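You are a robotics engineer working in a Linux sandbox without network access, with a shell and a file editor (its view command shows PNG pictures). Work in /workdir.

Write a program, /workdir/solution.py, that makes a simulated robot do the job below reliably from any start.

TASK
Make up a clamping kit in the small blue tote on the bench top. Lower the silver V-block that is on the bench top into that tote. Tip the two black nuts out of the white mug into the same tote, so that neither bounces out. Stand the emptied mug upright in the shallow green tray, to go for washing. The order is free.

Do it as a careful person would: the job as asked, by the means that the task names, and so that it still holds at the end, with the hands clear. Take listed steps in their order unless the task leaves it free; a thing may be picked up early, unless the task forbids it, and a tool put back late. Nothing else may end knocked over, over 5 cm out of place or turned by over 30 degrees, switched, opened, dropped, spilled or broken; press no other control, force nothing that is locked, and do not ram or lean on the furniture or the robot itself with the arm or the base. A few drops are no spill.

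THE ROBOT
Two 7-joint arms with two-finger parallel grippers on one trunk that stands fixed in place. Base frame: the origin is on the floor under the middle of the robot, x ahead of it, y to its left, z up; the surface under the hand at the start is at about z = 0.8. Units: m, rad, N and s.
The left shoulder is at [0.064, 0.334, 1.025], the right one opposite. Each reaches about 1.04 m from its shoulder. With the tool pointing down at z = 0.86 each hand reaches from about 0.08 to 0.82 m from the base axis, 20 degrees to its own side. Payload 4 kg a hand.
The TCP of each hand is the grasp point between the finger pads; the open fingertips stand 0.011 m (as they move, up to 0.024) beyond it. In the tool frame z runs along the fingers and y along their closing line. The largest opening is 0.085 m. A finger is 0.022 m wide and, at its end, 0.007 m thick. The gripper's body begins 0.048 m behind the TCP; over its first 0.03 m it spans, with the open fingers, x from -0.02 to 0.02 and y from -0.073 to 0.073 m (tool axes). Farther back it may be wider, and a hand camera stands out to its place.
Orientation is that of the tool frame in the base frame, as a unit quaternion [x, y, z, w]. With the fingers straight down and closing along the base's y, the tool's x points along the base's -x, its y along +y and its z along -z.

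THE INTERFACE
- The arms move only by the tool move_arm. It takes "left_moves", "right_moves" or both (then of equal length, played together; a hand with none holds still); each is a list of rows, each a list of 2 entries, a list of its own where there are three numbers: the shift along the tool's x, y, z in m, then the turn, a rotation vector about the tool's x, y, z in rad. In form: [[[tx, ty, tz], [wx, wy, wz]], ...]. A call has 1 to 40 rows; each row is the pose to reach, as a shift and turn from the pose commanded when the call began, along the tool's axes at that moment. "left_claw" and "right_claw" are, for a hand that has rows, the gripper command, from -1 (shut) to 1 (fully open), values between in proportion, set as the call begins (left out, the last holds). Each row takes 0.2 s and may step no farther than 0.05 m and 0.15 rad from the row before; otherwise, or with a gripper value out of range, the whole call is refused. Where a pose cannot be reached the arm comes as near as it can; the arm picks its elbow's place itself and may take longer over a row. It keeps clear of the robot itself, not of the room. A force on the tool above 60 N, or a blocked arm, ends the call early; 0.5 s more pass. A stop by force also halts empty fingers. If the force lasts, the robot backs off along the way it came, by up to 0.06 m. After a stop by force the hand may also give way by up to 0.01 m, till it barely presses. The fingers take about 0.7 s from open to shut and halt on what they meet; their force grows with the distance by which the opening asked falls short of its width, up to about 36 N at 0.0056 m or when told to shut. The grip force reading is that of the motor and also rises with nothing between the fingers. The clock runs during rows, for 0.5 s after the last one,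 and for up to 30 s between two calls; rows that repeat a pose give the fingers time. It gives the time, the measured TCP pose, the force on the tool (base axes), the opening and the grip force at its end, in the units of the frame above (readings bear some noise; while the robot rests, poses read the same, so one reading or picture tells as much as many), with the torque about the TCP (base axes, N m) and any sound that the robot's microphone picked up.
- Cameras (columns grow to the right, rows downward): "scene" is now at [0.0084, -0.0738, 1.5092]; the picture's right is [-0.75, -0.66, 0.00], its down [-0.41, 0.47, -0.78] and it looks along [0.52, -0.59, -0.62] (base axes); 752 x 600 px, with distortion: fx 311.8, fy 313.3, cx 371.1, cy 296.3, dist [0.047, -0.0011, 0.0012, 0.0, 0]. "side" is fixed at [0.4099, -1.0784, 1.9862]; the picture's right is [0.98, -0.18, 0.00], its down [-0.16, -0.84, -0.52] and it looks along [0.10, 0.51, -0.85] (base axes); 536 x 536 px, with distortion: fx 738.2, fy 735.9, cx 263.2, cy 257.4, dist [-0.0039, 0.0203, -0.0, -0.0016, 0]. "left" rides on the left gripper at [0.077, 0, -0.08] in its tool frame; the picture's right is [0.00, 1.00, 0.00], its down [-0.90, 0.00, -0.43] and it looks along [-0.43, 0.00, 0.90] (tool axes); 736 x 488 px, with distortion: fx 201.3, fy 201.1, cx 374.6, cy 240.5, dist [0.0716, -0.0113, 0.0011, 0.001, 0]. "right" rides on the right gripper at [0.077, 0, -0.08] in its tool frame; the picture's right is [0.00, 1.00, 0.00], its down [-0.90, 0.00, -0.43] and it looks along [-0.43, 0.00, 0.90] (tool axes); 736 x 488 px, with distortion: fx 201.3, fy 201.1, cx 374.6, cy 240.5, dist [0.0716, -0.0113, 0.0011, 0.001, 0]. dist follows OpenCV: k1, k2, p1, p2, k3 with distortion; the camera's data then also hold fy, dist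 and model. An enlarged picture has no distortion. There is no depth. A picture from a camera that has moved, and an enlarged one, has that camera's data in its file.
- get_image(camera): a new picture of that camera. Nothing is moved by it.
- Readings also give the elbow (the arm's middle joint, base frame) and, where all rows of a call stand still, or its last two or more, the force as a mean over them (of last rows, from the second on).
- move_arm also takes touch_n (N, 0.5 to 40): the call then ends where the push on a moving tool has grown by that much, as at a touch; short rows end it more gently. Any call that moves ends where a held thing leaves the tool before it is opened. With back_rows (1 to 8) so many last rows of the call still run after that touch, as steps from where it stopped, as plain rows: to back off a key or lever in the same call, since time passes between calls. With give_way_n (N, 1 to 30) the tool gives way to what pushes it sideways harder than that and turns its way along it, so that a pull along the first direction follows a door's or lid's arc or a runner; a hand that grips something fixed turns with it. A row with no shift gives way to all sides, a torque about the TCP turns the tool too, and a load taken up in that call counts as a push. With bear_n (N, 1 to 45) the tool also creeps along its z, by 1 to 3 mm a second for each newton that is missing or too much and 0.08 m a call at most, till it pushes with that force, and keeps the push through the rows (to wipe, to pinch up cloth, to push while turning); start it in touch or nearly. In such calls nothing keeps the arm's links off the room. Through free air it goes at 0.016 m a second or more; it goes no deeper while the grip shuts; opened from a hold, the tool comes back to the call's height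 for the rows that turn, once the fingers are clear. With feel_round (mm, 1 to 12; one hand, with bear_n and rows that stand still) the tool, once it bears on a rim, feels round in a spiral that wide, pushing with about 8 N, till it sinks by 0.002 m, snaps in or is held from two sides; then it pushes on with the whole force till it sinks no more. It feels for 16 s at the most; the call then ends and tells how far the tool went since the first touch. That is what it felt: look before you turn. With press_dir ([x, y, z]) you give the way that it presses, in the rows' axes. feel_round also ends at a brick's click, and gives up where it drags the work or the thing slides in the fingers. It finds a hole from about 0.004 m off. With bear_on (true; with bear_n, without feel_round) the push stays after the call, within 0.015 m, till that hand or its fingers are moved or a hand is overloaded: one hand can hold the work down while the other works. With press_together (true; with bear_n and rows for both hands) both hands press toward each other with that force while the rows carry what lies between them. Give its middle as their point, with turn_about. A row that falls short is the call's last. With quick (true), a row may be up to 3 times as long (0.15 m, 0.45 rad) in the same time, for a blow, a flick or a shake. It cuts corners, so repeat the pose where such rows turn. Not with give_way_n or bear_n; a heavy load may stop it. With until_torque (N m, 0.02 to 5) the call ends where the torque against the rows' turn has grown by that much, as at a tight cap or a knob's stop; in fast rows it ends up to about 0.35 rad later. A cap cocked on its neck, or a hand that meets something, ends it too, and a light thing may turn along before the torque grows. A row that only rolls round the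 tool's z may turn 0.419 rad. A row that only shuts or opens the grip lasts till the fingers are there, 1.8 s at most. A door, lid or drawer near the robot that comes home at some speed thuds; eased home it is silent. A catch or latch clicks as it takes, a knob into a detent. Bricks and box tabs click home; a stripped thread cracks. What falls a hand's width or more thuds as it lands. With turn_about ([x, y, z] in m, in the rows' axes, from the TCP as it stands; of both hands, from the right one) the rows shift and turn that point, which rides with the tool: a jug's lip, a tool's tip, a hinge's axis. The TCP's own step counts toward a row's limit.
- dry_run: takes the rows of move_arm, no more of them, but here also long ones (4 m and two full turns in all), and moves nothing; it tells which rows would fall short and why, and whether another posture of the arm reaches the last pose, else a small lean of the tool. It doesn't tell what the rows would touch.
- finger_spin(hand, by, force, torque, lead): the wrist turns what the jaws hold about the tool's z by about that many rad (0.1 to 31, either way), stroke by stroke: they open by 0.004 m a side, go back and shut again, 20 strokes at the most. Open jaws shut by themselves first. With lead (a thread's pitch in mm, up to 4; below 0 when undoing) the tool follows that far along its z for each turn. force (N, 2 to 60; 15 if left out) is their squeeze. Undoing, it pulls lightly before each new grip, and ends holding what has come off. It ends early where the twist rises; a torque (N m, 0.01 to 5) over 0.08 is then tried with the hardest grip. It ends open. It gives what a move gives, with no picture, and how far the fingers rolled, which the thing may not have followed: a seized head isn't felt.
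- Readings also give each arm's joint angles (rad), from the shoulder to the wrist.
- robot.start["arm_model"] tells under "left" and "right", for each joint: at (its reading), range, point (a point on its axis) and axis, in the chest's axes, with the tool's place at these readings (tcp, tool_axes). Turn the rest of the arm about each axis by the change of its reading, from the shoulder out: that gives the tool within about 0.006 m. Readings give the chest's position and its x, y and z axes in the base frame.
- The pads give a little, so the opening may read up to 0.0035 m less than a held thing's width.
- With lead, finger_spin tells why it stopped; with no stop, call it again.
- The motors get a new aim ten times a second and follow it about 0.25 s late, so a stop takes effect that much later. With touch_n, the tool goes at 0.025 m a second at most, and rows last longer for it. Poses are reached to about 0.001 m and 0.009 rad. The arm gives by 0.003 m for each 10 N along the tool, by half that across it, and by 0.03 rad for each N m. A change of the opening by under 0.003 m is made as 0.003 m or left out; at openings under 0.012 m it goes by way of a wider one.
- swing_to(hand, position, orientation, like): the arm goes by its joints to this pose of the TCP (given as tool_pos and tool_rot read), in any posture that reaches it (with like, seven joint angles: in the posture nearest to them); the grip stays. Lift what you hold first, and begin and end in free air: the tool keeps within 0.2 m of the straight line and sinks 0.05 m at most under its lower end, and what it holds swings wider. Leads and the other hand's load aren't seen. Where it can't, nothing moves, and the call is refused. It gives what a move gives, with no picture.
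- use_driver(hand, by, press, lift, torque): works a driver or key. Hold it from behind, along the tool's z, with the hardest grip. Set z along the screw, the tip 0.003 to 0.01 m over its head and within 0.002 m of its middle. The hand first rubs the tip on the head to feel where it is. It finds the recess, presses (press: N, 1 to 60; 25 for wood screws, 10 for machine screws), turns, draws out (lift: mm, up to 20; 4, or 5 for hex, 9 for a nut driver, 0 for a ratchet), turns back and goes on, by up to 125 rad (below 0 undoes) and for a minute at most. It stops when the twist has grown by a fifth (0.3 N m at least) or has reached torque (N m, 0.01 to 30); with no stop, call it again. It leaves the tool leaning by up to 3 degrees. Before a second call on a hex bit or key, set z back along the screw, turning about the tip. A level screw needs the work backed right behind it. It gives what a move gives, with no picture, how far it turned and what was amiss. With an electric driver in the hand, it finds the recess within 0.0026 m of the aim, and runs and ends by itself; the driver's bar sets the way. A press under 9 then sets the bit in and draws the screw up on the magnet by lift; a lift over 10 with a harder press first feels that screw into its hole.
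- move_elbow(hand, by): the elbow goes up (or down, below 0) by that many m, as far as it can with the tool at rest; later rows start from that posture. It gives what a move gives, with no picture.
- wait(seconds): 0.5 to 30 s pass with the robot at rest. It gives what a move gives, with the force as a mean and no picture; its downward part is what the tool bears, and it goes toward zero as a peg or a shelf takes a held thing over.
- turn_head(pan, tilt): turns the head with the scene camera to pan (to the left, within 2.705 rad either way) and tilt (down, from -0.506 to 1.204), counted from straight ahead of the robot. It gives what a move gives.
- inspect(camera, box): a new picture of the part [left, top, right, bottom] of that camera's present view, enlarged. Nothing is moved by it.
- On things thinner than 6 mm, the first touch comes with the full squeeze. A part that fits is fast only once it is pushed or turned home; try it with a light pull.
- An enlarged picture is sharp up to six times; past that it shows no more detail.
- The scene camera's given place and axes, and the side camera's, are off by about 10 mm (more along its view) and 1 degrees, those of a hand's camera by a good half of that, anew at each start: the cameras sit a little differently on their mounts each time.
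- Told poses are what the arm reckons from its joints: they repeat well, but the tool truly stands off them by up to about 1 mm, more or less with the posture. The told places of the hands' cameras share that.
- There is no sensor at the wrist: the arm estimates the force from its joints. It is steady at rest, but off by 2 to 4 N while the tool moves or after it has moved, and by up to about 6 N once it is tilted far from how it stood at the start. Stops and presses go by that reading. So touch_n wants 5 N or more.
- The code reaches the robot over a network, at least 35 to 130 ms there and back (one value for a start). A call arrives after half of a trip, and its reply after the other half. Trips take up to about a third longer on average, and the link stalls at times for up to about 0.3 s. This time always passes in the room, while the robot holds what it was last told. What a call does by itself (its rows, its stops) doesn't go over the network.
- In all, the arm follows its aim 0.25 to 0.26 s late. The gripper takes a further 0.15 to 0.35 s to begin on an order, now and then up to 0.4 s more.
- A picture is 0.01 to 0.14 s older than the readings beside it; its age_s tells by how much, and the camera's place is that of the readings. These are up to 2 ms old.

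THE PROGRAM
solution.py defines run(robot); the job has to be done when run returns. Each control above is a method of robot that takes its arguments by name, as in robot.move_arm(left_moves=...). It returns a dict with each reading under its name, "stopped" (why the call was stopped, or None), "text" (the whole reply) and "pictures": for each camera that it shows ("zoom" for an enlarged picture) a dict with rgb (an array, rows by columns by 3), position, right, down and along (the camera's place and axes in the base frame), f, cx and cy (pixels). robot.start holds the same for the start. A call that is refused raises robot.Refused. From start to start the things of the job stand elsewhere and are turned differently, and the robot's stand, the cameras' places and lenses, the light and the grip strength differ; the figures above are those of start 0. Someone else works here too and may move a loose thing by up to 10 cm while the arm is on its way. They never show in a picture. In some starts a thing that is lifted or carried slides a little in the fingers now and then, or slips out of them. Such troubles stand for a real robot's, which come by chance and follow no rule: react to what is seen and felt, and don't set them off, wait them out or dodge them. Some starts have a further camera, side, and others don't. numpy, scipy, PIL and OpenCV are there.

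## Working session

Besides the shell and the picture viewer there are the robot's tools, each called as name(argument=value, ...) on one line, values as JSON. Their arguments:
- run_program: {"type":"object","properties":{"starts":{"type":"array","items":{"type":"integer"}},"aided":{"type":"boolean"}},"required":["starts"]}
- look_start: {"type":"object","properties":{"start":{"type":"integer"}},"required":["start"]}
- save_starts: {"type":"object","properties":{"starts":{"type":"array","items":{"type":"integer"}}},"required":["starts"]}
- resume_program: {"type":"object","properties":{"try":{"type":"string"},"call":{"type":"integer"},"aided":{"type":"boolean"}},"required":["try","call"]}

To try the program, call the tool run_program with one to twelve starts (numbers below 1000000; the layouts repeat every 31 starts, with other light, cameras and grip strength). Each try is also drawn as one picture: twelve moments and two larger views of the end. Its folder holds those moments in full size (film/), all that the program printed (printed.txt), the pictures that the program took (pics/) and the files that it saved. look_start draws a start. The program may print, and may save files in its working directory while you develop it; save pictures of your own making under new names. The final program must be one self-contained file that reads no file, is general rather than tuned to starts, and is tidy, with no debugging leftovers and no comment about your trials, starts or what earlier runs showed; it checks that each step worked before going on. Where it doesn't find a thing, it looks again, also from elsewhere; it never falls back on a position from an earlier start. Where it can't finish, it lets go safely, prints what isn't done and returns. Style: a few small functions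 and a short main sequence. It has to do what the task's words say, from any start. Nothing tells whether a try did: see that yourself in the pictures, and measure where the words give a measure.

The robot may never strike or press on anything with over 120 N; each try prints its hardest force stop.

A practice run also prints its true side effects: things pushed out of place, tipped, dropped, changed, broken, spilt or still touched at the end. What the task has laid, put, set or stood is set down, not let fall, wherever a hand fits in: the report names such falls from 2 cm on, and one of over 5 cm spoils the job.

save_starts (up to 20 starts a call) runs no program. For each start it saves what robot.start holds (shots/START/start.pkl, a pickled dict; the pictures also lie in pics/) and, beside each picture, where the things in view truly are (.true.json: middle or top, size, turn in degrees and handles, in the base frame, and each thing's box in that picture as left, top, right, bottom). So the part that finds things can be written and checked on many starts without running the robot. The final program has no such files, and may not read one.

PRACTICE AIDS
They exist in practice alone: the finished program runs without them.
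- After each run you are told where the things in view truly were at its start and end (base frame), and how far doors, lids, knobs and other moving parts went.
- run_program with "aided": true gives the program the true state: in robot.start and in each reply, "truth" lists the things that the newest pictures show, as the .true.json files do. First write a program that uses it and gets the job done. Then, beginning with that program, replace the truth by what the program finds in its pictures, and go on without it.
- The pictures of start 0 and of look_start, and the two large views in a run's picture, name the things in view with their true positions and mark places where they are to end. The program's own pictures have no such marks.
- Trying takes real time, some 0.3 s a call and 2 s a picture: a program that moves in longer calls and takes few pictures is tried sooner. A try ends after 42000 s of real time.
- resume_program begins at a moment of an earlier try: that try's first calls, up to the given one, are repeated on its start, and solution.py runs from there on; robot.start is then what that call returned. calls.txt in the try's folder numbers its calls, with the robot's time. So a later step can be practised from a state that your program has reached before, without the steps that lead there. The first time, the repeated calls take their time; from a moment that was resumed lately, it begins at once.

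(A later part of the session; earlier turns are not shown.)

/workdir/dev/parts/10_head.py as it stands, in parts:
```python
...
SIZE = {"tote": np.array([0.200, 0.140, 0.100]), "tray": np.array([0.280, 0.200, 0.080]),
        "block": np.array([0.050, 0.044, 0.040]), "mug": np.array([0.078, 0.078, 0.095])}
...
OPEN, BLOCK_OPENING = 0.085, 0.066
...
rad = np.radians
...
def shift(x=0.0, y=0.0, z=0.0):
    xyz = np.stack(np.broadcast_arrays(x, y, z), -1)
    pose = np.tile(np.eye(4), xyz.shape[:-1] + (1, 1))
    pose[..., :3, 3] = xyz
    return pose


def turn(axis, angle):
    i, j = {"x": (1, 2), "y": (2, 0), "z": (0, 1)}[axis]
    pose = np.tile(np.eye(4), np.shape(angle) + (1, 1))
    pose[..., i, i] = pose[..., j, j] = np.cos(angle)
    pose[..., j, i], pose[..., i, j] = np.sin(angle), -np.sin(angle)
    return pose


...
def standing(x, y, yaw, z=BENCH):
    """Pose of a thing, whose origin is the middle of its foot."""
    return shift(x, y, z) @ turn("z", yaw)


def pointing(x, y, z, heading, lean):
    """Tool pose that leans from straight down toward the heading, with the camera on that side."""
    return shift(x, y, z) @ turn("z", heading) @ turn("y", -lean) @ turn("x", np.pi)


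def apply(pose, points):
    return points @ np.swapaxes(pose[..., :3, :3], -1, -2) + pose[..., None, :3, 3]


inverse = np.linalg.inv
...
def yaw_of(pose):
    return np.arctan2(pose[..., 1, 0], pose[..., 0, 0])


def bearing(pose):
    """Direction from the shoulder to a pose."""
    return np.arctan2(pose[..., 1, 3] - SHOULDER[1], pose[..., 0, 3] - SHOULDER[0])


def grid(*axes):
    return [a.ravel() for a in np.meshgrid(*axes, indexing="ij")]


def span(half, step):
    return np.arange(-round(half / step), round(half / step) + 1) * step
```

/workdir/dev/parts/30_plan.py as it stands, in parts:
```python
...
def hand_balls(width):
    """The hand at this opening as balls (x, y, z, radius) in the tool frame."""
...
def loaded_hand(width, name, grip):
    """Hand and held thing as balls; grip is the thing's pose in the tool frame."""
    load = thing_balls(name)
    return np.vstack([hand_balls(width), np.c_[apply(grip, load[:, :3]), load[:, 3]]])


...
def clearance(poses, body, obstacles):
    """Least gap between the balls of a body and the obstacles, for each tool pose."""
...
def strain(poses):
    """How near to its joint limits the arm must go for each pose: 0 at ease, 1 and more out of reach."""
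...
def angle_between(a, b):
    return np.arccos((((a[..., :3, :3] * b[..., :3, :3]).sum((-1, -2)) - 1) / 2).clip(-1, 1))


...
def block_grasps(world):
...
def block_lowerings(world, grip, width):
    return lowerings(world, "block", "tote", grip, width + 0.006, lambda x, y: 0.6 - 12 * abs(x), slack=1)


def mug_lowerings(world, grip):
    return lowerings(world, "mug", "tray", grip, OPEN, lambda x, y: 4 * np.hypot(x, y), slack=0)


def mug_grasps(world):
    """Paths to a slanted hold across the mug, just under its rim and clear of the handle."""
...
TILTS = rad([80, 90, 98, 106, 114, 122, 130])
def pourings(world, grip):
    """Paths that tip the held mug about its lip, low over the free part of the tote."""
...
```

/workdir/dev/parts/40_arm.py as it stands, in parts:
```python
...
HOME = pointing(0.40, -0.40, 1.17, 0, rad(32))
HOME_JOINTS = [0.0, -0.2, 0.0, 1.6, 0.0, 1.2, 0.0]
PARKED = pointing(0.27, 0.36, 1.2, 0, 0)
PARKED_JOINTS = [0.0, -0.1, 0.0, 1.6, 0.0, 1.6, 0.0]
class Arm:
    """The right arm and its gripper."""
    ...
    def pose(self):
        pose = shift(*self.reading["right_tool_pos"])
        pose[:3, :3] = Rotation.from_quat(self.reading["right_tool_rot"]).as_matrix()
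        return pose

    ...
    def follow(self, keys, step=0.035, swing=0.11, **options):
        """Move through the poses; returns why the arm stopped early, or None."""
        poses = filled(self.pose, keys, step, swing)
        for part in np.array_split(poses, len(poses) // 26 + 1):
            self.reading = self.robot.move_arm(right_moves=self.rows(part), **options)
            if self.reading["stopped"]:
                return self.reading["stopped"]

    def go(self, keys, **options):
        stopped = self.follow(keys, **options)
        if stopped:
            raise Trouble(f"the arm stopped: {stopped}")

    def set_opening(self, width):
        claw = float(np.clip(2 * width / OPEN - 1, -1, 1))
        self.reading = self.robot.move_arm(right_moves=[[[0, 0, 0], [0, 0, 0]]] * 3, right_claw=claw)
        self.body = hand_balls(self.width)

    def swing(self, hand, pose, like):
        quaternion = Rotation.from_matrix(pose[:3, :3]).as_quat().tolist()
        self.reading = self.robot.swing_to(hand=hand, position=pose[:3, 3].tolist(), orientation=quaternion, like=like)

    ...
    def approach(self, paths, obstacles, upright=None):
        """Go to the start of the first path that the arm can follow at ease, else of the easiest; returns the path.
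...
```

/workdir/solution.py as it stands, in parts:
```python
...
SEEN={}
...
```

run_program(starts=[1,2,3,4,5,6], aided=true)

```text
start 1: the program ran to its end; ended at 44 s after 25 calls; force stops 0; side effects: none; picture: runs/008_start1/film.png
truly, at the start (base frame, m): vee block middle [0.823, -0.5, 0.82], turned -100.0 degrees; small parts tote middle [0.574, -0.66, 0.85], turned 22.0 degrees; mug middle [0.554, -0.438, 0.847], turned -90.0 degrees; tee nut middle [0.554, -0.436, 0.816], turned -90.0 degrees; flange nut middle [0.554, -0.404, 0.815], turned -90.0 degrees; finished parts tote top [0.76, -0.199, 0.805], turned -139.0 degrees; die block middle [0.455, -0.091, 0.81], turned -89.0 degrees; die block middle [0.454, -0.001, 0.81], turned -93.0 degrees; die block middle [0.534, -0.09, 0.81], turned -88.0 degrees; die block middle [0.534, -0.002, 0.81], turned -88.0 degrees; die block middle [0.455, -0.179, 0.81], turned -90.0 degrees; die block middle [0.535, -0.179, 0.81], turned -89.0 degrees; die block middle [0.456, -0.272, 0.81], turned -91.0 degrees; die block middle [0.534, -0.271, 0.81], turned -86.0 degrees
truly, at the end (base frame, m): vee block middle [0.805, -0.49, 0.82], turned -98.0 degrees; small parts tote middle [0.574, -0.66, 0.85], turned 22.0 degrees; mug middle [0.554, -0.438, 0.847], turned -90.0 degrees; tee nut middle [0.554, -0.436, 0.816], turned -90.0 degrees; flange nut middle [0.554, -0.404, 0.815], turned -90.0 degrees; finished parts tote top [0.76, -0.199, 0.805], turned -139.0 degrees; finished parts tote middle [0.76, -0.199, 0.84], turned -139.0 degrees; die block middle [0.534, -0.271, 0.81], turned -86.0 degrees; die block middle [0.456, -0.272, 0.81], turned -91.0 degrees; die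 block middle [0.535, -0.179, 0.81], turned -89.0 degrees
truly, parts that move: grinding room bench first drawer slides from 0 (shut) to 372 (open) mm: 0 at the start, 0 to 0 on the way, 0 at the end
home t 14.6 w 0.0851 ff 0.2 F [-2.8, 0.1, -0.8] q [-0.016, -0.321, 0.227, 1.861, -0.07, 1.052, 0.269] ez 1.4241 None []
   ~~ survey finished parts tote (array([ 0.76 , -0.199,  0.805]), -139.0, 'survey') -> [ 0.76  -0.199  0.84 ] -139.0 0
   ~~ survey finished parts tote (array([ 0.76 , -0.199,  0.84 ]), -139.0, 'survey') -> [ 0.76  -0.199  0.805] -139.0 None
   ~~ survey finished parts tote (array([ 0.76 , -0.199,  0.805]), -139.0, 'survey') -> [ 0.76  -0.199  0.84 ] -139.0 0
   ~~ survey finished parts tote (array([ 0.76 , -0.199,  0.84 ]), -139.0, 'survey') -> [ 0.76  -0.199  0.805] -139.0 None
   ~~ survey finished parts tote (array([ 0.76 , -0.199,  0.805]), -139.0, 'survey') -> [ 0.76  -0.199  0.84 ] -139.0 0
   ~~ block finished parts tote (array([ 0.76 , -0.199,  0.84 ]), -139.0, 'survey') -> [ 0.76  -0.199  0.805] -139.0 None
   ~~ block finished parts tote (array([ 0.76 , -0.199,  0.805]), -139.0, 'block') -> [ 0.76  -0.199  0.84 ] -139.0 0
   ~~ block finished parts tote (array([ 0.76 , -0.199,  0.84 ]), -139.0, 'block') -> [ 0.76  -0.199  0.805] -139.0 None
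   ~~ block finished parts tote (array([ 0.76 , -0.199,  0.805]), -139.0, 'block') -> [ 0.76  -0.199  0.84 ] -139.0 0
   ~~ preblock finished parts tote (array([ 0.76 , -0.199,  0.84 ]), -139.0, 'block') -> [ 0.76  -0.199  0.805] -139.0 None
   ~~ preblock finished parts tote (array([ 0.76 , -0.199,  0.805]), -139.0, 'preblock') -> [ 0.76  -0.199  0.84 ] -139.0 0
at block t 39.6 w 0.0666 ff 0.1 F [-1.7, -0.2, 0.5] q [-0.038, 1.218, 0.78, 0.607, -0.799, 1.21, 0.291] ez 1.166 None []
gripped t 41.4 w 0.0499 ff 33.2 F [-2.3, -0.1, 0.5] q [-0.037, 1.218, 0.778, 0.611, -0.799, 1.206, 0.295] ez 1.166 None []
TROUBLE the arm stopped: stopped in row 10 (right hand): the held thing left the tool; the commanded pose is now the measured one
trouble t 44.2 w 0.0173 ff 2.2 F [-2.7, 1.2, -0.7] q [-0.035, 1.044, 0.815, 0.59, -0.763, 1.398, 0.286] ez 1.2319 stopped in row 10 (right hand): the held thing left the tool; the commanded pose is now th ['stopped in row 10 (right hand): the held thing left the tool; the commanded pose is now the measured one']

start 2: the program ran to its end; ended at 48 s after 25 calls; force stops 0; side effects: none; picture: runs/008_start2/film.png
truly, at the start (base frame, m): vee block middle [0.841, -0.632, 0.82], turned -166.0 degrees; small parts tote middle [0.475, -0.476, 0.85], turned 82.0 degrees; mug middle [0.621, -0.438, 0.847], turned -90.0 degrees; flange nut middle [0.621, -0.404, 0.815], turned -90.0 degrees; finished parts tote top [0.789, -0.271, 0.805], turned -84.0 degrees; die block middle [0.521, -0.091, 0.81], turned -89.0 degrees; die block middle [0.521, -0.001, 0.81], turned -93.0 degrees; die block middle [0.521, -0.179, 0.81], turned -90.0 degrees; die block middle [0.601, -0.09, 0.81], turned -88.0 degrees; die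 block middle [0.601, -0.002, 0.81], turned -88.0 degrees
truly, at the end (base frame, m): vee block middle [0.833, -0.633, 0.82], turned -163.0 degrees; small parts tote middle [0.475, -0.476, 0.85], turned 82.0 degrees; mug middle [0.621, -0.438, 0.847], turned -90.0 degrees; flange nut middle [0.621, -0.404, 0.815], turned -90.0 degrees; finished parts tote top [0.789, -0.271, 0.805], turned -84.0 degrees; finished parts tote middle [0.789, -0.271, 0.84], turned -84.0 degrees; die block middle [0.601, -0.271, 0.81], turned -86.0 degrees
truly, parts that move: grinding room bench first drawer slides from 0 (shut) to 372 (open) mm: 0 at the start, 0 to 0 on the way, 0 at the end
home t 16.6 w 0.0851 ff 0.1 F [0.6, 1.8, 0.5] q [-0.038, -0.319, 0.216, 1.861, -0.084, 1.052, 0.283] ez 1.4248 None []
   ~~ survey finished parts tote (array([ 0.789, -0.271,  0.805]), -84.0, 'survey') -> [ 0.789 -0.271  0.84 ] -84.0 0
   ~~ survey finished parts tote (array([ 0.789, -0.271,  0.84 ]), -84.0, 'survey') -> [ 0.789 -0.271  0.805] -84.0 None
   ~~ survey finished parts tote (array([ 0.789, -0.271,  0.805]), -84.0, 'survey') -> [ 0.789 -0.271  0.84 ] -84.0 0
   ~~ survey finished parts tote (array([ 0.789, -0.271,  0.84 ]), -84.0, 'survey') -> [ 0.789 -0.271  0.805] -84.0 None
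   ~~ survey finished parts tote (array([ 0.789, -0.271,  0.805]), -84.0, 'survey') -> [ 0.789 -0.271  0.84 ] -84.0 0
   ~~ block finished parts tote (array([ 0.789, -0.271,  0.84 ]), -84.0, 'survey') -> [ 0.789 -0.271  0.805] -84.0 None
   ~~ block finished parts tote (array([ 0.789, -0.271,  0.805]), -84.0, 'block') -> [ 0.789 -0.271  0.84 ] -84.0 0
   ~~ block finished parts tote (array([ 0.789, -0.271,  0.84 ]), -84.0, 'block') -> [ 0.789 -0.271  0.805] -84.0 None
   ~~ block finished parts tote (array([ 0.789, -0.271,  0.805]), -84.0, 'block') -> [ 0.789 -0.271  0.84 ] -84.0 0
   ~~ preblock finished parts tote (array([ 0.789, -0.271,  0.84 ]), -84.0, 'block') -> [ 0.789 -0.271  0.805] -84.0 None
   ~~ preblock finished parts tote (array([ 0.789, -0.271,  0.805]), -84.0, 'preblock') -> [ 0.789 -0.271  0.84 ] -84.0 0
at block t 44.4 w 0.0664 ff 0.0 F [0.1, 1.8, -0.5] q [-0.59, 1.258, -0.368, 0.555, -0.042, 0.927, 0.801] ez 1.1558 None []
gripped t 46.2 w 0.044 ff 27.9 F [-0.3, 0.9, -1.3] q [-0.59, 1.258, -0.367, 0.557, -0.04, 0.927, 0.799] ez 1.157 None []
TROUBLE the arm stopped: stopped in row 6 (right hand): the held thing left the tool; the commanded pose is now the measured one
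trouble t 47.9 w 0.0157 ff 1.8 F [1.6, 0.7, 0.7] q [-0.614, 1.176, -0.377, 0.576, -0.049, 0.995, 0.798] ez 1.1892 stopped in row 6 (right hand): the held thing left the tool; the commanded pose is now the ['stopped in row 6 (right hand): the held thing left the tool; the commanded pose is now the measured one']

start 3: the program ran to its end; ended at 19 s after 6 calls; force stops 0; side effects: none; picture: runs/008_start3/film.png
truly, at the start (base frame, m): vee block middle [0.864, -0.626, 0.82], turned 151.0 degrees; small parts tote middle [0.535, -0.74, 0.85], turned -84.0 degrees; mug middle [0.48, -0.438, 0.847], turned -90.0 degrees; tee nut middle [0.48, -0.436, 0.816], turned -90.0 degrees; flange nut middle [0.48, -0.404, 0.815], turned -90.0 degrees; finished parts tote top [0.644, -0.074, 0.805], turned 92.0 degrees; die block middle [0.459, -0.002, 0.81], turned -88.0 degrees; die block middle [0.379, -0.001, 0.81], turned -93.0 degrees; die block middle [0.381, -0.272, 0.81], turned -91.0 degrees; die block middle [0.46, -0.09, 0.81], turned -88.0 degrees; die block middle [0.46, -0.271, 0.81], turned -86.0 degrees; die block middle [0.38, -0.091, 0.81], turned -88.0 degrees; finished parts tote middle [0.644, -0.074, 0.84], turned 92.0 degrees; die block middle [0.46, -0.179, 0.81], turned -89.0 degrees; die block middle [0.38, -0.179, 0.81], turned -90.0 degrees
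truly, at the end (base frame, m): vee block middle [0.864, -0.626, 0.82], turned 151.0 degrees; small parts tote middle [0.535, -0.74, 0.85], turned -84.0 degrees; mug middle [0.48, -0.438, 0.847], turned -90.0 degrees; tee nut middle [0.48, -0.436, 0.816], turned -90.0 degrees; flange nut middle [0.48, -0.404, 0.815], turned -90.0 degrees; finished parts tote top [0.644, -0.074, 0.805], turned 92.0 degrees; die block middle [0.46, -0.271, 0.81], turned -86.0 degrees; die block middle [0.46, -0.179, 0.81], turned -89.0 degrees; die block middle [0.381, -0.272, 0.81], turned -91.0 degrees; die block middle [0.38, -0.179, 0.81], turned -90.0 degrees; finished parts tote middle [0.644, -0.074, 0.84], turned 92.0 degrees; die block middle [0.46, -0.09, 0.81], turned -88.0 degrees; grinding room bench first drawer middle [0.496, -0.286, 0.671], slid to 0.0 (shut 0.0, open 0.372); die block middle [0.38, -0.091, 0.81], turned -88.0 degrees
truly, parts that move: grinding room bench first drawer slides from 0 (shut) to 372 (open) mm: 0 at the start, 0 to 0 on the way, 0 at the end
home t 16.2 w 0.0853 ff 0.1 F [0.5, 0.1, -0.8] q [-0.017, -0.321, 0.223, 1.861, -0.066, 1.051, 0.264] ez 1.424 None []
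   ~~ survey finished parts tote (array([ 0.644, -0.074,  0.805]), 92.0, 'survey') -> [ 0.644 -0.074  0.84 ] 92.0 0
TROUBLE found no way that the arm can reach
trouble t 19.4 w 0.0853 ff 0.0 F [-0.8, 0.1, 0.5] q [-0.068, 0.522, 0.436, 1.127, -0.611, 1.62, 1.77] ez 1.388 None []

start 4: the program ran to its end; ended at 117 s after 72 calls; force stops 0; side effects: none; picture: runs/008_start4/film.png
truly, at the start (base frame, m): vee block middle [0.738, -0.599, 0.82], turned 69.0 degrees; small parts tote middle [0.615, -0.821, 0.85], turned 95.0 degrees; mug middle [0.544, -0.438, 0.847], turned -90.0 degrees; tee nut middle [0.544, -0.436, 0.816], turned -90.0 degrees; flange nut middle [0.544, -0.404, 0.815], turned -90.0 degrees; finished parts tote top [0.765, -0.099, 0.805], turned 74.0 degrees; die block middle [0.444, -0.001, 0.81], turned -93.0 degrees; die block middle [0.524, -0.002, 0.81], turned -88.0 degrees; die block middle [0.445, -0.091, 0.81], turned -89.0 degrees; die block middle [0.524, -0.09, 0.81], turned -88.0 degrees; die block middle [0.445, -0.179, 0.81], turned -90.0 degrees; die block middle [0.525, -0.179, 0.81], turned -89.0 degrees; die block middle [0.446, -0.272, 0.81], turned -91.0 degrees; die block middle [0.525, -0.271, 0.81], turned -86.0 degrees
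truly, at the end (base frame, m): vee block middle [0.628, -0.81, 0.825], turned 68.0 degrees; small parts tote middle [0.615, -0.82, 0.85], turned 94.0 degrees; mug middle [0.79, -0.09, 0.852], turned 21.0 degrees; tee nut middle [0.59, -0.735, 0.819], turned 59.0 degrees; flange nut middle [0.584, -0.77, 0.817], turned 7.0 degrees; finished parts tote top [0.765, -0.099, 0.805], turned 74.0 degrees; grey rag middle [0.313, -0.853, 0.807], its own corners [[0.349, -0.802, 0.801], [0.373, -0.88, 0.809], [0.331, -0.958, 0.801], [0.237, -0.815, 0.761]], 62% lying open; grinding wheel middle [0.61, -1.1, 0.84], turned -10.0 degrees; grinding wheel middle [0.61, -1.1, 0.824], turned -50.0 degrees; grinding wheel middle [0.61, -1.1, 0.808], turned -90.0 degrees
truly, parts that move: grinding room bench first drawer slides from 0 (shut) to 372 (open) mm: 0 at the start, 0 to 0 on the way, 0 at the end; grinding room bench second drawer slides from 0 (shut) to 372 (open) mm: 0 at the start, 0 to 0 on the way, 0 at the end
, 1.192, 0.658, 0.74, 1.829] ez 1.308 None []
tilt 106 t 85.5 w 0.0781 ff 38.4 F [-0.8, -0.6, -3.6] q [-0.279, 0.853, 0.368, 1.344, 0.819, 0.585, 1.553] ez 1.3 None []
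    held mug [-8.  9. 30.] 106
    [('mug', [0.617, -0.852, 0.918], 106), ('tee nut', [0.617, -0.879, 0.923], 120), ('flange nut', [0.571, -0.747, 0.82], 114)]
tilt 114 t 86.7 w 0.0781 ff 38.4 F [0.1, -0.5, -3.5] q [-0.103, 0.916, 0.599, 1.442, 0.937, 0.483, 1.304] ez 1.2779 None ['heard: thud']
tilt 122 t 88.1 w 0.0781 ff 38.7 F [1.4, 1.3, -4.7] q [0.068, 1.035, 0.834, 1.529, 1.058, 0.384, 1.011] ez 1.2351 None []
tilt 130 t 89.4 w 0.0781 ff 38.8 F [1.1, 0.0, -4.5] q [0.197, 1.203, 1.035, 1.578, 1.127, 0.321, 0.759] ez 1.171 None []
    held mug [-7.  8. 30.] 130
    [('mug', [0.614, -0.835, 0.929], 130), ('tee nut', [0.59, -0.735, 0.819], 90), ('flange nut', [0.584, -0.77, 0.817], 108)]
back t 99.1 w 0.0781 ff 38.9 F [0.4, 0.7, -3.7] q [1.246, 0.937, 1.52, 2.037, -0.225, 0.435, -0.932] ez 1.269 None []
    held mug [-7.  9. 30.] 0
   ~~ poured finished parts tote (array([ 0.765, -0.099,  0.805]), 74.0, 'poured') -> [ 0.765 -0.099  0.84 ] 74.0 0
    held mug [-8.  9. 30.] 1
   ~~ overtray finished parts tote (array([ 0.765, -0.099,  0.84 ]), 74.0, 'poured') -> [ 0.765 -0.099  0.805] 74.0 None
   ~~ overtray finished parts tote (array([ 0.765, -0.099,  0.805]), 74.0, 'overtray') -> [ 0.765 -0.099  0.84 ] 74.0 0
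low t 107.4 w 0.0781 ff 38.5 F [-1.9, -0.2, -3.3] q [0.038, 0.901, -0.019, 1.463, 1.583, -0.656, -1.009] ez 1.2859 None []
touch t 109.3 w 0.0781 ff 38.1 F [-3.0, -0.6, -1.1] q [0.035, 0.925, -0.03, 1.464, 1.55, -0.651, -0.96] ez 1.2779 stopped in row 6 (right hand): the force on the tool changed by as much as was asked; the  ["stopped in row 6 (right hand): the force on the tool changed by as much as was asked; the commanded pose now lies on the row's line, as far along as the tool got"]
  dz -1.1102230246251565e-16
released t 110.7 w 0.0851 ff 0.0 F [-2.3, -1.5, -1.9] q [0.04, 0.922, -0.026, 1.464, 1.559, -0.646, -0.972] ez 1.2802 None []
   ~~ stood mug (array([ 0.786, -0.093,  0.953]), 21.0, 'overtray') -> [ 0.79  -0.09   0.852] 21.0 0
   ~~ stood finished parts tote (array([ 0.765, -0.099,  0.84 ]), 74.0, 'overtray') -> [ 0.765 -0.099  0.805] 74.0 None
   ~~ stood finished parts tote (array([ 0.765, -0.099,  0.805]), 74.0, 'stood') -> [ 0.765 -0.099  0.84 ] 74.0 0
   ~~ final finished parts tote (array([ 0.765, -0.099,  0.84 ]), 74.0, 'stood') -> [ 0.765 -0.099  0.805] 74.0 None

start 5: the program ran to its end; ended at 74 s after 45 calls; force stops 0; side effects: none; picture: runs/008_start5/film.png
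truly, at the start (base frame, m): vee block middle [0.687, -0.405, 0.82], turned 62.0 degrees; small parts tote middle [0.559, -0.796, 0.85], turned -57.0 degrees; mug middle [0.46, -0.397, 0.847], turned -90.0 degrees; tee nut middle [0.46, -0.395, 0.816], turned -90.0 degrees; flange nut middle [0.46, -0.363, 0.815], turned -90.0 degrees; finished parts tote top [0.7, -0.168, 0.805], turned 120.0 degrees; die block middle [0.36, -0.05, 0.81], turned -88.0 degrees; die block middle [0.36, 0.04, 0.81], turned -93.0 degrees; die block middle [0.44, -0.049, 0.81], turned -88.0 degrees; die block middle [0.44, 0.039, 0.81], turned -88.0 degrees; die block middle [0.36, -0.139, 0.81], turned -90.0 degrees
truly, at the end (base frame, m): vee block middle [0.55, -0.784, 0.825], turned 91.0 degrees; small parts tote middle [0.559, -0.796, 0.85], turned -57.0 degrees; mug middle [0.458, -0.385, 0.847], turned -90.0 degrees; tee nut middle [0.463, -0.379, 0.816], turned -79.0 degrees; flange nut middle [0.458, -0.35, 0.815], turned -90.0 degrees; finished parts tote top [0.7, -0.168, 0.805], turned 120.0 degrees; die block middle [0.44, -0.231, 0.81], turned -86.0 degrees; die block middle [0.361, -0.231, 0.81], turned -91.0 degrees; die block middle [0.44, -0.138, 0.81], turned -89.0 degrees; die block middle [0.36, -0.139, 0.81], turned -90.0 degrees; grinding room bench first drawer middle [0.446, -0.286, 0.671], slid to 0.0 (shut 0.0, open 0.372); finished parts tote middle [0.7, -0.168, 0.84], turned 120.0 degrees; die block middle [0.44, -0.049, 0.81], turned -88.0 degrees; die block middle [0.36, -0.05, 0.81], turned -88.0 degrees; die block middle [0.44, 0.039, 0.81], turned -88.0 degrees
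truly, parts that move: grinding room bench first drawer slides from 0 (shut) to 372 (open) mm: 0 at the start, 0 to 0 on the way, 0 at the end; grinding room bench second drawer slides from 0 (shut) to 372 (open) mm: 0 at the start, 0 to 0 on the way, 0 at the end
517, -0.133] ez 1.2851 None []
    held vee block [ 0.  1. 11.] 0
   ~~ heldblock finished parts tote (array([ 0.7  , -0.168,  0.84 ]), 120.0, 'preblock') -> [ 0.7   -0.168  0.805] 120.0 None
   ~~ heldblock finished parts tote (array([ 0.7  , -0.168,  0.805]), 120.0, 'heldblock') -> [ 0.7   -0.168  0.84 ] 120.0 0
    held vee block [-0.  1. 16.] 0
   ~~ overtote finished parts tote (array([ 0.7  , -0.168,  0.84 ]), 120.0, 'heldblock') -> [ 0.7   -0.168  0.805] 120.0 None
low t 52.6 w 0.05 ff 36.8 F [0.5, -0.6, -3.9] q [-0.578, 1.07, 0.543, 0.777, -0.483, 1.396, 0.969] ez 1.2237 None []
touch t 54.5 w 0.05 ff 37.3 F [-0.2, -1.9, -2.5] q [-0.574, 1.082, 0.538, 0.794, -0.482, 1.363, 0.97] ez 1.2202 stopped in row 6 (right hand): the force on the tool changed by as much as was asked; the  ["stopped in row 6 (right hand): the force on the tool changed by as much as was asked; the commanded pose now lies on the row's line, as far along as the tool got"]
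  dz 0.0036824745625388955
released t 56.0 w 0.0616 ff 0.1 F [-0.5, 0.2, 1.3] q [-0.576, 1.082, 0.536, 0.794, -0.482, 1.365, 0.97] ez 1.2192 None []
   ~~ placed vee block (array([ 0.54 , -0.786,  0.942]), 91.0, 'overtote') -> [ 0.55  -0.784  0.825] 91.0 0
   ~~ mug finished parts tote (array([ 0.7  , -0.168,  0.805]), 120.0, 'mug') -> [ 0.7   -0.168  0.84 ] 120.0 0
   ~~ premug finished parts tote (array([ 0.7  , -0.168,  0.84 ]), 120.0, 'mug') -> [ 0.7   -0.168  0.805] 120.0 None
   ~~ premug finished parts tote (array([ 0.7  , -0.168,  0.805]), 120.0, 'premug') -> [ 0.7   -0.168  0.84 ] 120.0 0
at mug t 70.4 w 0.0853 ff 0.0 F [-1.6, 1.6, 5.9] q [0.534, 0.742, 0.002, 2.012, 1.042, 1.143, -2.733] ez 1.3349 None []
gripped t 72.1 w 0.0788 ff 36.3 F [-0.3, 0.2, 4.8] q [0.534, 0.742, 0.002, 2.011, 1.042, 1.141, -2.733] ez 1.3349 None []
   ~~ grippedmug finished parts tote (array([ 0.7  , -0.168,  0.84 ]), 120.0, 'premug') -> [ 0.7   -0.168  0.805] 120.0 None
   ~~ grippedmug finished parts tote (array([ 0.7  , -0.168,  0.805]), 120.0, 'grippedmug') -> [ 0.7   -0.168  0.84 ] 120.0 0
TROUBLE the arm stopped: stopped in row 6 (right hand): the held thing left the tool; the commanded pose is now the measured one
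trouble t 74.0 w 0.0 ff 21.6 F [0.0, 1.0, 5.1] q [0.527, 0.538, -0.007, 1.957, 0.958, 1.283, -2.503] ez 1.3861 stopped in row 6 (right hand): the held thing left the tool; the commanded pose is now the ['stopped in row 6 (right hand): the held thing left the tool; the commanded pose is now the measured one']

start 6: the program ran to its end; ended at 20 s after 6 calls; force stops 0; side effects: none; picture: runs/008_start6/film.png
truly, at the start (base frame, m): vee block middle [0.747, -0.521, 0.82], turned -124.0 degrees; small parts tote middle [0.405, -0.634, 0.85], turned 42.0 degrees; mug middle [0.571, -0.438, 0.847], turned -90.0 degrees; tee nut middle [0.571, -0.436, 0.816], turned -90.0 degrees; finished parts tote top [0.791, -0.224, 0.805], turned -69.0 degrees; die block middle [0.472, -0.091, 0.81], turned -89.0 degrees; die block middle [0.471, -0.001, 0.81], turned -93.0 degrees; die block middle [0.472, -0.179, 0.81], turned -90.0 degrees; die block middle [0.551, -0.09, 0.81], turned -88.0 degrees; die block middle [0.551, -0.002, 0.81], turned -88.0 degrees; die block middle [0.552, -0.179, 0.81], turned -89.0 degrees; die block middle [0.473, -0.272, 0.81], turned -91.0 degrees; die block middle [0.552, -0.271, 0.81], turned -86.0 degrees
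truly, at the end (base frame, m): vee block middle [0.747, -0.521, 0.82], turned -124.0 degrees; small parts tote middle [0.405, -0.634, 0.85], turned 42.0 degrees; mug middle [0.571, -0.438, 0.847], turned -90.0 degrees; tee nut middle [0.571, -0.436, 0.816], turned -90.0 degrees; flange nut middle [0.571, -0.404, 0.815], turned -90.0 degrees; finished parts tote top [0.791, -0.224, 0.805], turned -69.0 degrees; die block middle [0.552, -0.271, 0.81], turned -86.0 degrees; die block middle [0.473, -0.272, 0.81], turned -91.0 degrees; finished parts tote middle [0.791, -0.224, 0.84], turned -69.0 degrees; die block middle [0.552, -0.179, 0.81], turned -89.0 degrees; die block middle [0.472, -0.179, 0.81], turned -90.0 degrees
home t 16.2 w 0.0853 ff 0.1 F [1.8, -1.8, 0.8] q [0.042, -0.326, 0.265, 1.859, -0.045, 1.056, 0.244] ez 1.4241 None []
   ~~ survey finished parts tote (array([ 0.791, -0.224,  0.805]), -69.0, 'survey') -> [ 0.791 -0.224  0.84 ] -69.0 0
TROUBLE found no way that the arm can reach
trouble t 19.4 w 0.0853 ff 0.0 F [1.3, -1.5, 2.4] q [-0.194, 0.686, 0.483, 0.841, -0.696, 1.721, 1.681] ez 1.348 None []
```

```bash
cd /workdir/runs; grep -v "finished parts" 008_start4/printed.txt | cut -c1-170; grep -v "finished parts" 008_start5/printed.txt | cut -c1-170 | head -8; tail -5 008_start1/calls.txt | cut -c1-250
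```

```text
home t 16.5 w 0.0851 ff 0.0 F [-2.0, 0.6, -1.5] q [-0.061, -0.314, 0.197, 1.855, -0.087, 1.058, 0.288] ez 1.4249 None []
at block t 41.6 w 0.0666 ff 0.0 F [-1.7, -0.5, 0.4] q [-0.14, 1.147, 0.785, 0.789, -0.771, 1.234, 0.319] ez 1.1939 None []
gripped t 43.7 w 0.0499 ff 38.3 F [-1.5, -1.3, 1.1] q [-0.14, 1.145, 0.785, 0.792, -0.771, 1.232, 0.321] ez 1.1939 None []
lifted t 46.0 w 0.0499 ff 38.4 F [-0.4, -1.4, -5.0] q [-0.178, 1.035, 0.822, 0.597, -0.726, 1.497, 0.236] ez 1.2361 None []
    held vee block [-0. -0. 13.] 1
    held vee block [-1.  1. 12.] 1
low t 51.4 w 0.0499 ff 38.0 F [-0.5, -0.8, -5.4] q [-0.546, 1.178, 0.778, 0.592, -0.799, 1.389, 0.567] ez 1.1811 None []
touch t 53.4 w 0.0499 ff 38.9 F [0.2, 1.3, -1.9] q [-0.545, 1.204, 0.77, 0.592, -0.796, 1.358, 0.564] ez 1.171 stopped in row 7 (right hand): the force on the tool change
  dz -0.00011379782636466995
released t 55.0 w 0.0614 ff 0.1 F [-0.5, 0.0, -0.9] q [-0.543, 1.203, 0.77, 0.599, -0.796, 1.356, 0.565] ez 1.1717 None []
   ~~ placed vee block (array([ 0.592, -0.796,  0.946]), 67.0, 'overtote') -> [ 0.628 -0.81   0.825] 68.0 0
at mug t 67.6 w 0.0851 ff 0.1 F [-1.1, 1.3, -0.8] q [1.138, 1.147, 1.26, 2.133, -0.522, 0.185, -0.902] ez 1.192 None []
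gripped t 70.4 w 0.0781 ff 38.2 F [-0.5, 1.2, -1.0] q [1.138, 1.15, 1.265, 2.124, -0.522, 0.201, -0.904] ez 1.1911 None []
lifted t 72.4 w 0.0781 ff 38.0 F [0.4, -1.0, -5.1] q [1.253, 0.97, 1.566, 2.037, -0.351, 0.452, -0.812] ez 1.257 None []
    held mug [-8.  9. 30.] 0
ready t 80.2 w 0.0781 ff 38.5 F [-1.5, -0.6, -4.2] q [-0.656, 0.948, -0.073, 0.614, 0.377, 1.292, 2.281] ez 1.2712 None []
    held mug [-8.  9. 31.] 80
tilt 90 t 81.7 w 0.0781 ff 38.4 F [-1.2, 0.5, -3.0] q [-0.567, 0.857, 0.03, 0.993, 0.511, 0.939, 2.059] ez 1.2999 None []
tilt 98 t 83.6 w 0.0781 ff 38.2 F [0.3, 1.3, -4.5] q [-0.442, 0.831, 0.173, 1.192, 0.658, 0.74, 1.829] ez 1.308 None []
tilt 106 t 85.5 w 0.0781 ff 38.4 F [-0.8, -0.6, -3.6] q [-0.279, 0.853, 0.368, 1.344, 0.819, 0.585, 1.553] ez 1.3 None []
    held mug [-8.  9. 30.] 106
    [('mug', [0.617, -0.852, 0.918], 106), ('tee nut', [0.617, -0.879, 0.923], 120), ('flange nut', [0.571, -0.747, 0.82], 114)]
tilt 114 t 86.7 w 0.0781 ff 38.4 F [0.1, -0.5, -3.5] q [-0.103, 0.916, 0.599, 1.442, 0.937, 0.483, 1.304] ez 1.2779 None ['heard: thud']
tilt 122 t 88.1 w 0.0781 ff 38.7 F [1.4, 1.3, -4.7] q [0.068, 1.035, 0.834, 1.529, 1.058, 0.384, 1.011] ez 1.2351 None []
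tilt 130 t 89.4 w 0.0781 ff 38.8 F [1.1, 0.0, -4.5] q [0.197, 1.203, 1.035, 1.578, 1.127, 0.321, 0.759] ez 1.171 None []
    held mug [-7.  8. 30.] 130
    [('mug', [0.614, -0.835, 0.929], 130), ('tee nut', [0.59, -0.735, 0.819], 90), ('flange nut', [0.584, -0.77, 0.817], 108)]
back t 99.1 w 0.0781 ff 38.9 F [0.4, 0.7, -3.7] q [1.246, 0.937, 1.52, 2.037, -0.225, 0.435, -0.932] ez 1.269 None []
    held mug [-7.  9. 30.] 0
    held mug [-8.  9. 30.] 1
low t 107.4 w 0.0781 ff 38.5 F [-1.9, -0.2, -3.3] q [0.038, 0.901, -0.019, 1.463, 1.583, -0.656, -1.009] ez 1.2859 None []
touch t 109.3 w 0.0781 ff 38.1 F [-3.0, -0.6, -1.1] q [0.035, 0.925, -0.03, 1.464, 1.55, -0.651, -0.96] ez 1.2779 stopped in row 6 (right hand): the force on the tool cha
  dz -1.1102230246251565e-16
released t 110.7 w 0.0851 ff 0.0 F [-2.3, -1.5, -1.9] q [0.04, 0.922, -0.026, 1.464, 1.559, -0.646, -0.972] ez 1.2802 None []
   ~~ stood mug (array([ 0.786, -0.093,  0.953]), 21.0, 'overtray') -> [ 0.79  -0.09   0.852] 21.0 0
home t 16.5 w 0.0853 ff 0.1 F [-1.3, -0.6, 2.2] q [-0.035, -0.321, 0.22, 1.862, -0.082, 1.051, 0.281] ez 1.424 None []
at block t 42.0 w 0.066 ff 0.0 F [0.0, -2.0, 2.5] q [0.138, 1.009, 0.632, 1.047, -0.559, 1.241, -0.058] ez 1.246 None []
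gripped t 44.1 w 0.05 ff 36.6 F [-0.1, -2.7, 2.1] q [0.14, 1.007, 0.63, 1.049, -0.559, 1.239, -0.058] ez 1.246 None []
lifted t 46.5 w 0.05 ff 36.6 F [0.0, -0.3, -5.0] q [0.11, 0.895, 0.646, 0.843, -0.489, 1.517, -0.133] ez 1.2851 None []
    held vee block [ 0.  1. 11.] 0
    held vee block [-0.  1. 16.] 0
low t 52.6 w 0.05 ff 36.8 F [0.5, -0.6, -3.9] q [-0.578, 1.07, 0.543, 0.777, -0.483, 1.396, 0.969] ez 1.2237 None []
touch t 54.5 w 0.05 ff 37.3 F [-0.2, -1.9, -2.5] q [-0.574, 1.082, 0.538, 0.794, -0.482, 1.363, 0.97] ez 1.2202 stopped in row 6 (right hand): the force on the tool chang
21 37.0 s move_arm
22 37.0 s inspect
23 39.6 s move_arm
24 41.4 s move_arm
25 44.2 s move_arm
```

View /workdir/runs/008_start5/film.png

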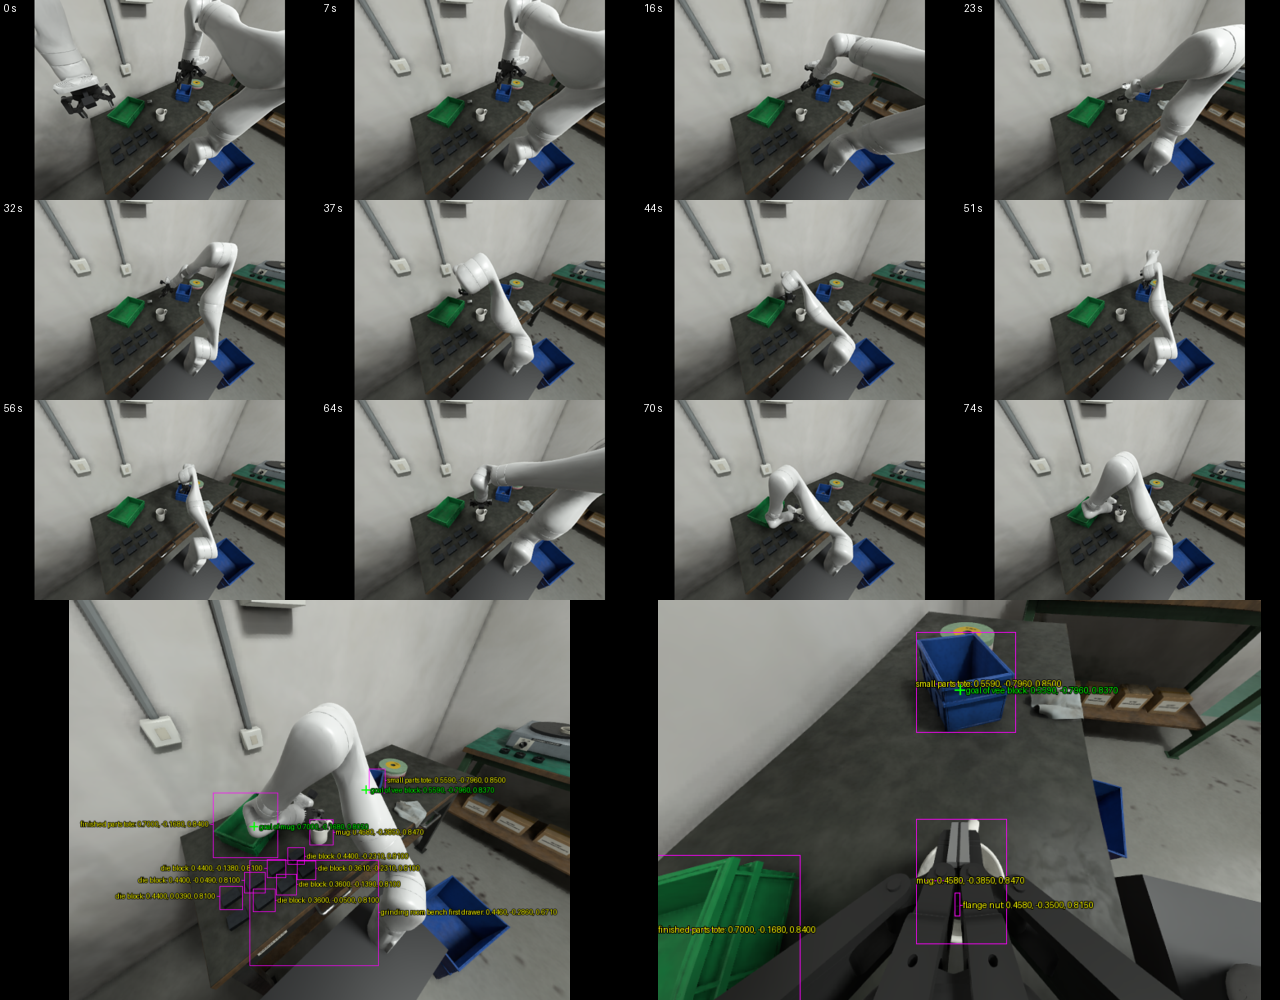

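```bash
cd /workdir/dev; cat >> parts/30_plan.py <<'E'


def lookouts(point, heading, slant, reach, body, obstacles, lean=None):
    """Yield poses from which the camera sees a point, as nearly as may be from this heading, slant and reach."""
    turned, lower, nearer = grid(span(1.5, 0.15), rad(np.arange(-16, 49, 8)), np.array([0, 0.04, 0.08, -0.05]))
    headings, slants = bearing(shift(*point)) + heading + turned, (slant + lower).clip(0, rad(62))
    sight = pointing(0, 0, 0, headings, slants)[:, :3, 2] * (reach - nearer)[:, None]
    poses = pointing(0, 0, 0, headings, slants + rad(14) if lean is None else lean)
    poses[:, :3, 3] = point - sight - (poses @ CAMERA)[:, :3, 3]
    cost = abs(turned) + 2 * abs(lower) + 6 * abs(nearer) + 2 * strain(poses)
    cost[(strain(poses) > 0.7) | (clearance(poses, body, obstacles) < 0.025)] = np.inf
    for _ in range(8):
        best = np.argmin(cost)
        if cost[best] < np.inf:
            yield poses[best][None]
        cost[angle_between(poses, poses[best]) < 0.25] = np.inf
E
python3 - <<'E'
s=open('/workdir/dev/parts/10_head.py').read()
s+='''CAMERA = shift(0.077, 0, -0.08) @ turn("y", -rad(25.5)) @ turn("z", np.pi / 2)
'''
open('/workdir/dev/parts/10_head.py','w').write(s)
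E
tail -8 parts/10_head.py
cat > aided_main.py <<'E'


import pickle
LOG=[];OUT=[];SEEN={}
NAMES=dict(block='vee block',tote='small parts tote',mug='mug',tray='finished parts tote')
def say(*a): OUT.append(' '.join(str(x) for x in a))
def pack(p): 
    q=dict(p);q['rgb']=cv2.imencode('.png',p['rgb'])[1];return q
def note(arm,tag):
    r=arm.reading
    say(tag,'t',r['clock'],'w',r['right_width'],'ff',r['right_finger_force'],'F',r['right_ft_force'],'q',np.round(r['right_joint angles'],1),'ez %.2f'%r['right_elbow'][2],str(r['stopped'])[:70],[l for l in r['text'].split('\n') if l.startswith('heard')])
def shot(arm,world,tag,target=None,radius=0.1):
    if target is None: r=arm.robot.get_image(camera='right');p=r['pictures']['right']
    else:
        c=arm.robot.start['pictures']['right'];d=apply(inverse(arm.pose@CAMERA),np.array([target]))[0]
        u,v=c['cx']+c['f']*d[0]/d[2],c['cy']+c['f']*d[1]/d[2];h=max(41,c['f']*radius/d[2])
        box=[max(0,u-1.5*h),max(0,v-h),min(735,u+1.5*h),min(487,v+h)]
        r=arm.robot.inspect(camera='right',box=[int(b) for b in box]);p=r['pictures']['zoom']
    LOG.append(dict(tag=tag,pic=pack(p),pose=arm.pose,truth=r.get('truth'),width=arm.width))
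    tr=take(world,r)
    for t in tr:
        if t['name'] in ('vee block','mug') and t['centre'][2]>0.87: say('    held',tag,t['name'],(apply(inverse(arm.pose),np.array([t['centre']]))[0]*1e3).round(),t['tilt'])
        if t['name'] in NAMES.values():
            c=np.array(t.get('centre',t.get('top')))
            if t['name'] in SEEN and np.linalg.norm((c-SEEN[t['name']][0])[:2])>0.003 and (max(c[2],SEEN[t['name']][0][2])<0.87 or 'tote' in t['name']): say('   ~~',tag,t['name'],SEEN[t['name']],'->',c,t['yaw'],t.get('tilt'))
            SEEN[t['name']]=(c,t['yaw'],tag)
def take(world,r):
    tr=r.get('truth') or []
    if isinstance(tr,dict): tr=tr['things']
    for k,n in NAMES.items():
        for t in tr:
            if t['name']==n:
                c=np.array(t.get('centre',t.get('top')));a=rad(t['yaw'])
                if k=='mug': c=c-0.019*np.array([np.cos(a),np.sin(a),0])
                if c[2]<0.87 or k in('tote','tray'): world[k]=standing(c[0],c[1],a)
    return tr
def run(robot):
    arm=Arm(robot);world={}
    take(world,robot.start)
    try: job(arm,world)
    except Trouble as e: say('TROUBLE',e);note(arm,'trouble')
    except Exception:
        import traceback;say(traceback.format_exc())
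    finally:
        pickle.dump(LOG,open('log.pkl','wb'));open('out.txt','w').write('\n'.join(OUT)+'\n')
def view(arm,world,point,heading,slant,reach,lean=None):
    arm.approach(lookouts(point,heading,rad(slant),reach,arm.body,world,lean),world)
def moved(a,b): return max(np.abs(a[k]-b[k])[:3,3].max() for k in a)>0.004
def reach(arm,world,plan,tag,zoom=None,upright=None):
    for attempt in range(4):
        path=arm.approach(plan(),world,upright);old=dict(world);shot(arm,world,tag)
        if zoom: shot(arm,world,tag+'z',world[zoom][:3,3]+[0,0,SIZE[zoom][2]/2],0.1)
        if not moved(old,world): return path
def retry(arm,world,step,name):
    for attempt in range(4):
        try: return step(arm,world)
        except Trouble as e:
            say('RETRY',e);note(arm,'retry')
            if 'left the tool' not in str(e): raise
            shot(arm,world,'slipped');say('    ',[t for t in LOG[-1]['truth'] if t['name']==NAMES[name] or 'nut' in t['name']])
            arm.go([shift(z=0.05)@arm.pose]);arm.set_opening(OPEN);arm.go([HOME]);shot(arm,world,'refind')
            say('    ',[t for t in LOG[-1]['truth'] if t['name']==NAMES[name] or 'nut' in t['name']])
def job(arm,world):
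    arm.swing('left',PARKED,PARKED_JOINTS);arm.swing('right',HOME,HOME_JOINTS)
    shot(arm,world,'home')
    world['wall']=standing(0.92,0,0) if abs(yaw_of(world['mug'])+np.pi/2)<.3 else standing(1.0,0.1,np.pi/4)
    c=(world['tote'][:3,3]+world['tray'][:3,3])/2
    for p,off,dist,sl in ((world['tray'][:3,3]*.4+c*.6,1.2,0.40,8),(c,0,0.33,24),(world['tote'][:3,3]*.4+c*.6,-1.2,0.40,8)):
        view(arm,world,p,off,sl,dist);shot(arm,world,'survey')
    retry(arm,world,do_block,'block')
    retry(arm,world,do_mug,'mug')
    view(arm,world,world['tote'][:3,3],0,0,0.35);shot(arm,world,'final',world['tote'][:3,3]+[0,0,.05],0.13)
    say('DONE',[(t['name'],t['centre']) for t in LOG[-1]['truth'] if 'nut' in t['name']])
def do_block(arm,world):
    view(arm,world,world['block'][:3,3],0.3,10,0.3);shot(arm,world,'block',world['block'][:3,3]+[0,0,.02],0.1)
    arm.set_opening(BLOCK_OPENING)
    path=reach(arm,world,lambda:block_grasps(world),'preblock','block')
    arm.go(path[1:],step=0.02);note(arm,'at block')
    arm.set_opening(0);note(arm,'gripped');width=arm.width
    grip=inverse(arm.pose)@world.pop('block');arm.body=loaded_hand(width,'block',grip)
    arm.go(path[-2::-1],step=0.02);note(arm,'lifted');shot(arm,{},'heldblock')
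    path=reach(arm,world,lambda:block_lowerings(world,grip,width),'overtote');world.pop('block',None)
    arm.go(path[1:-1],step=0.02);note(arm,'low')
    arm.follow([shift(z=-0.008)@path[-1]],step=0.004,touch_n=6);note(arm,'touch');say('  dz %.4f'%(arm.pose[2,3]-path[-1][2,3]))
    world['block']=arm.pose@grip
    arm.set_opening(width+0.012)
    arm.go(path[-2::-1],step=0.02);shot(arm,world,'placed');arm.set_opening(OPEN)
def do_mug(arm,world):
    view(arm,world,world['mug'][:3,3]+[0,0,0.05],-0.3,0,0.3);shot(arm,world,'mug',world['mug'][:3,3]+[0,0,.05],0.1)
    path=reach(arm,world,lambda:mug_grasps(world),'premug')
    arm.go(path[1:],step=0.02);note(arm,'at mug')
    arm.set_opening(0);note(arm,'gripped')
    grip=inverse(arm.pose)@world.pop('mug');arm.body=loaded_hand(0.078,'mug',grip);lean=np.arccos(-arm.pose[2,2])
    say('    grip',(apply(grip,np.array([[0.019,0,0.0475]]))[0]*1e3).round())
    arm.go([shift(z=0.125)@arm.pose],step=0.02);note(arm,'lifted');shot(arm,{},'heldmug')
    path=arm.approach(pourings(world,grip),world,grip);note(arm,'ready');shot(arm,{},'ready')
    for k,p in enumerate(path[1:]):
        arm.go([p],step=0.012,swing=0.05);note(arm,'tilt %d'%np.degrees(TILTS[k+1]))
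    arm.go([*path[-2::-1],*arm.way_back],step=0.025);note(arm,'back');shot(arm,world,'poured')
    view(arm,world,world['tray'][:3,3]+[0,0,0.06],0,50,0.33,lean);shot(arm,world,'seetray')
    path=reach(arm,world,lambda:mug_lowerings(world,grip),'overtray')
    arm.go(path[1:-1],step=0.02);note(arm,'low')
    arm.follow([shift(z=-0.008)@path[-1]],step=0.004,touch_n=6);note(arm,'touch');say('  dz %.4f'%(arm.pose[2,3]-path[-1][2,3]))
    world['mug']=arm.pose@grip
    arm.set_opening(OPEN)
    arm.go([arm.pose@shift(z=-0.07),shift(z=0.08)@arm.pose@shift(z=-0.07)],step=0.02);shot(arm,world,'stood')
E
cat parts/10_head.py parts/30_plan.py parts/40_arm.py aided_main.py > ../solution.py; python3 -c "
exec(open('../solution.py').read())
print(len(list(lookouts(np.array([.7,-.4,.8]),1.2,.1,.4,hand_balls(OPEN),{'wall':standing(.92,0,0)}))))"
```

```text
def grid(*axes):
    return [a.ravel() for a in np.meshgrid(*axes, indexing="ij")]


def span(half, step):
    return np.arange(-round(half / step), round(half / step) + 1) * step

CAMERA = shift(0.077, 0, -0.08) @ turn("y", -rad(25.5)) @ turn("z", np.pi / 2)
8
```

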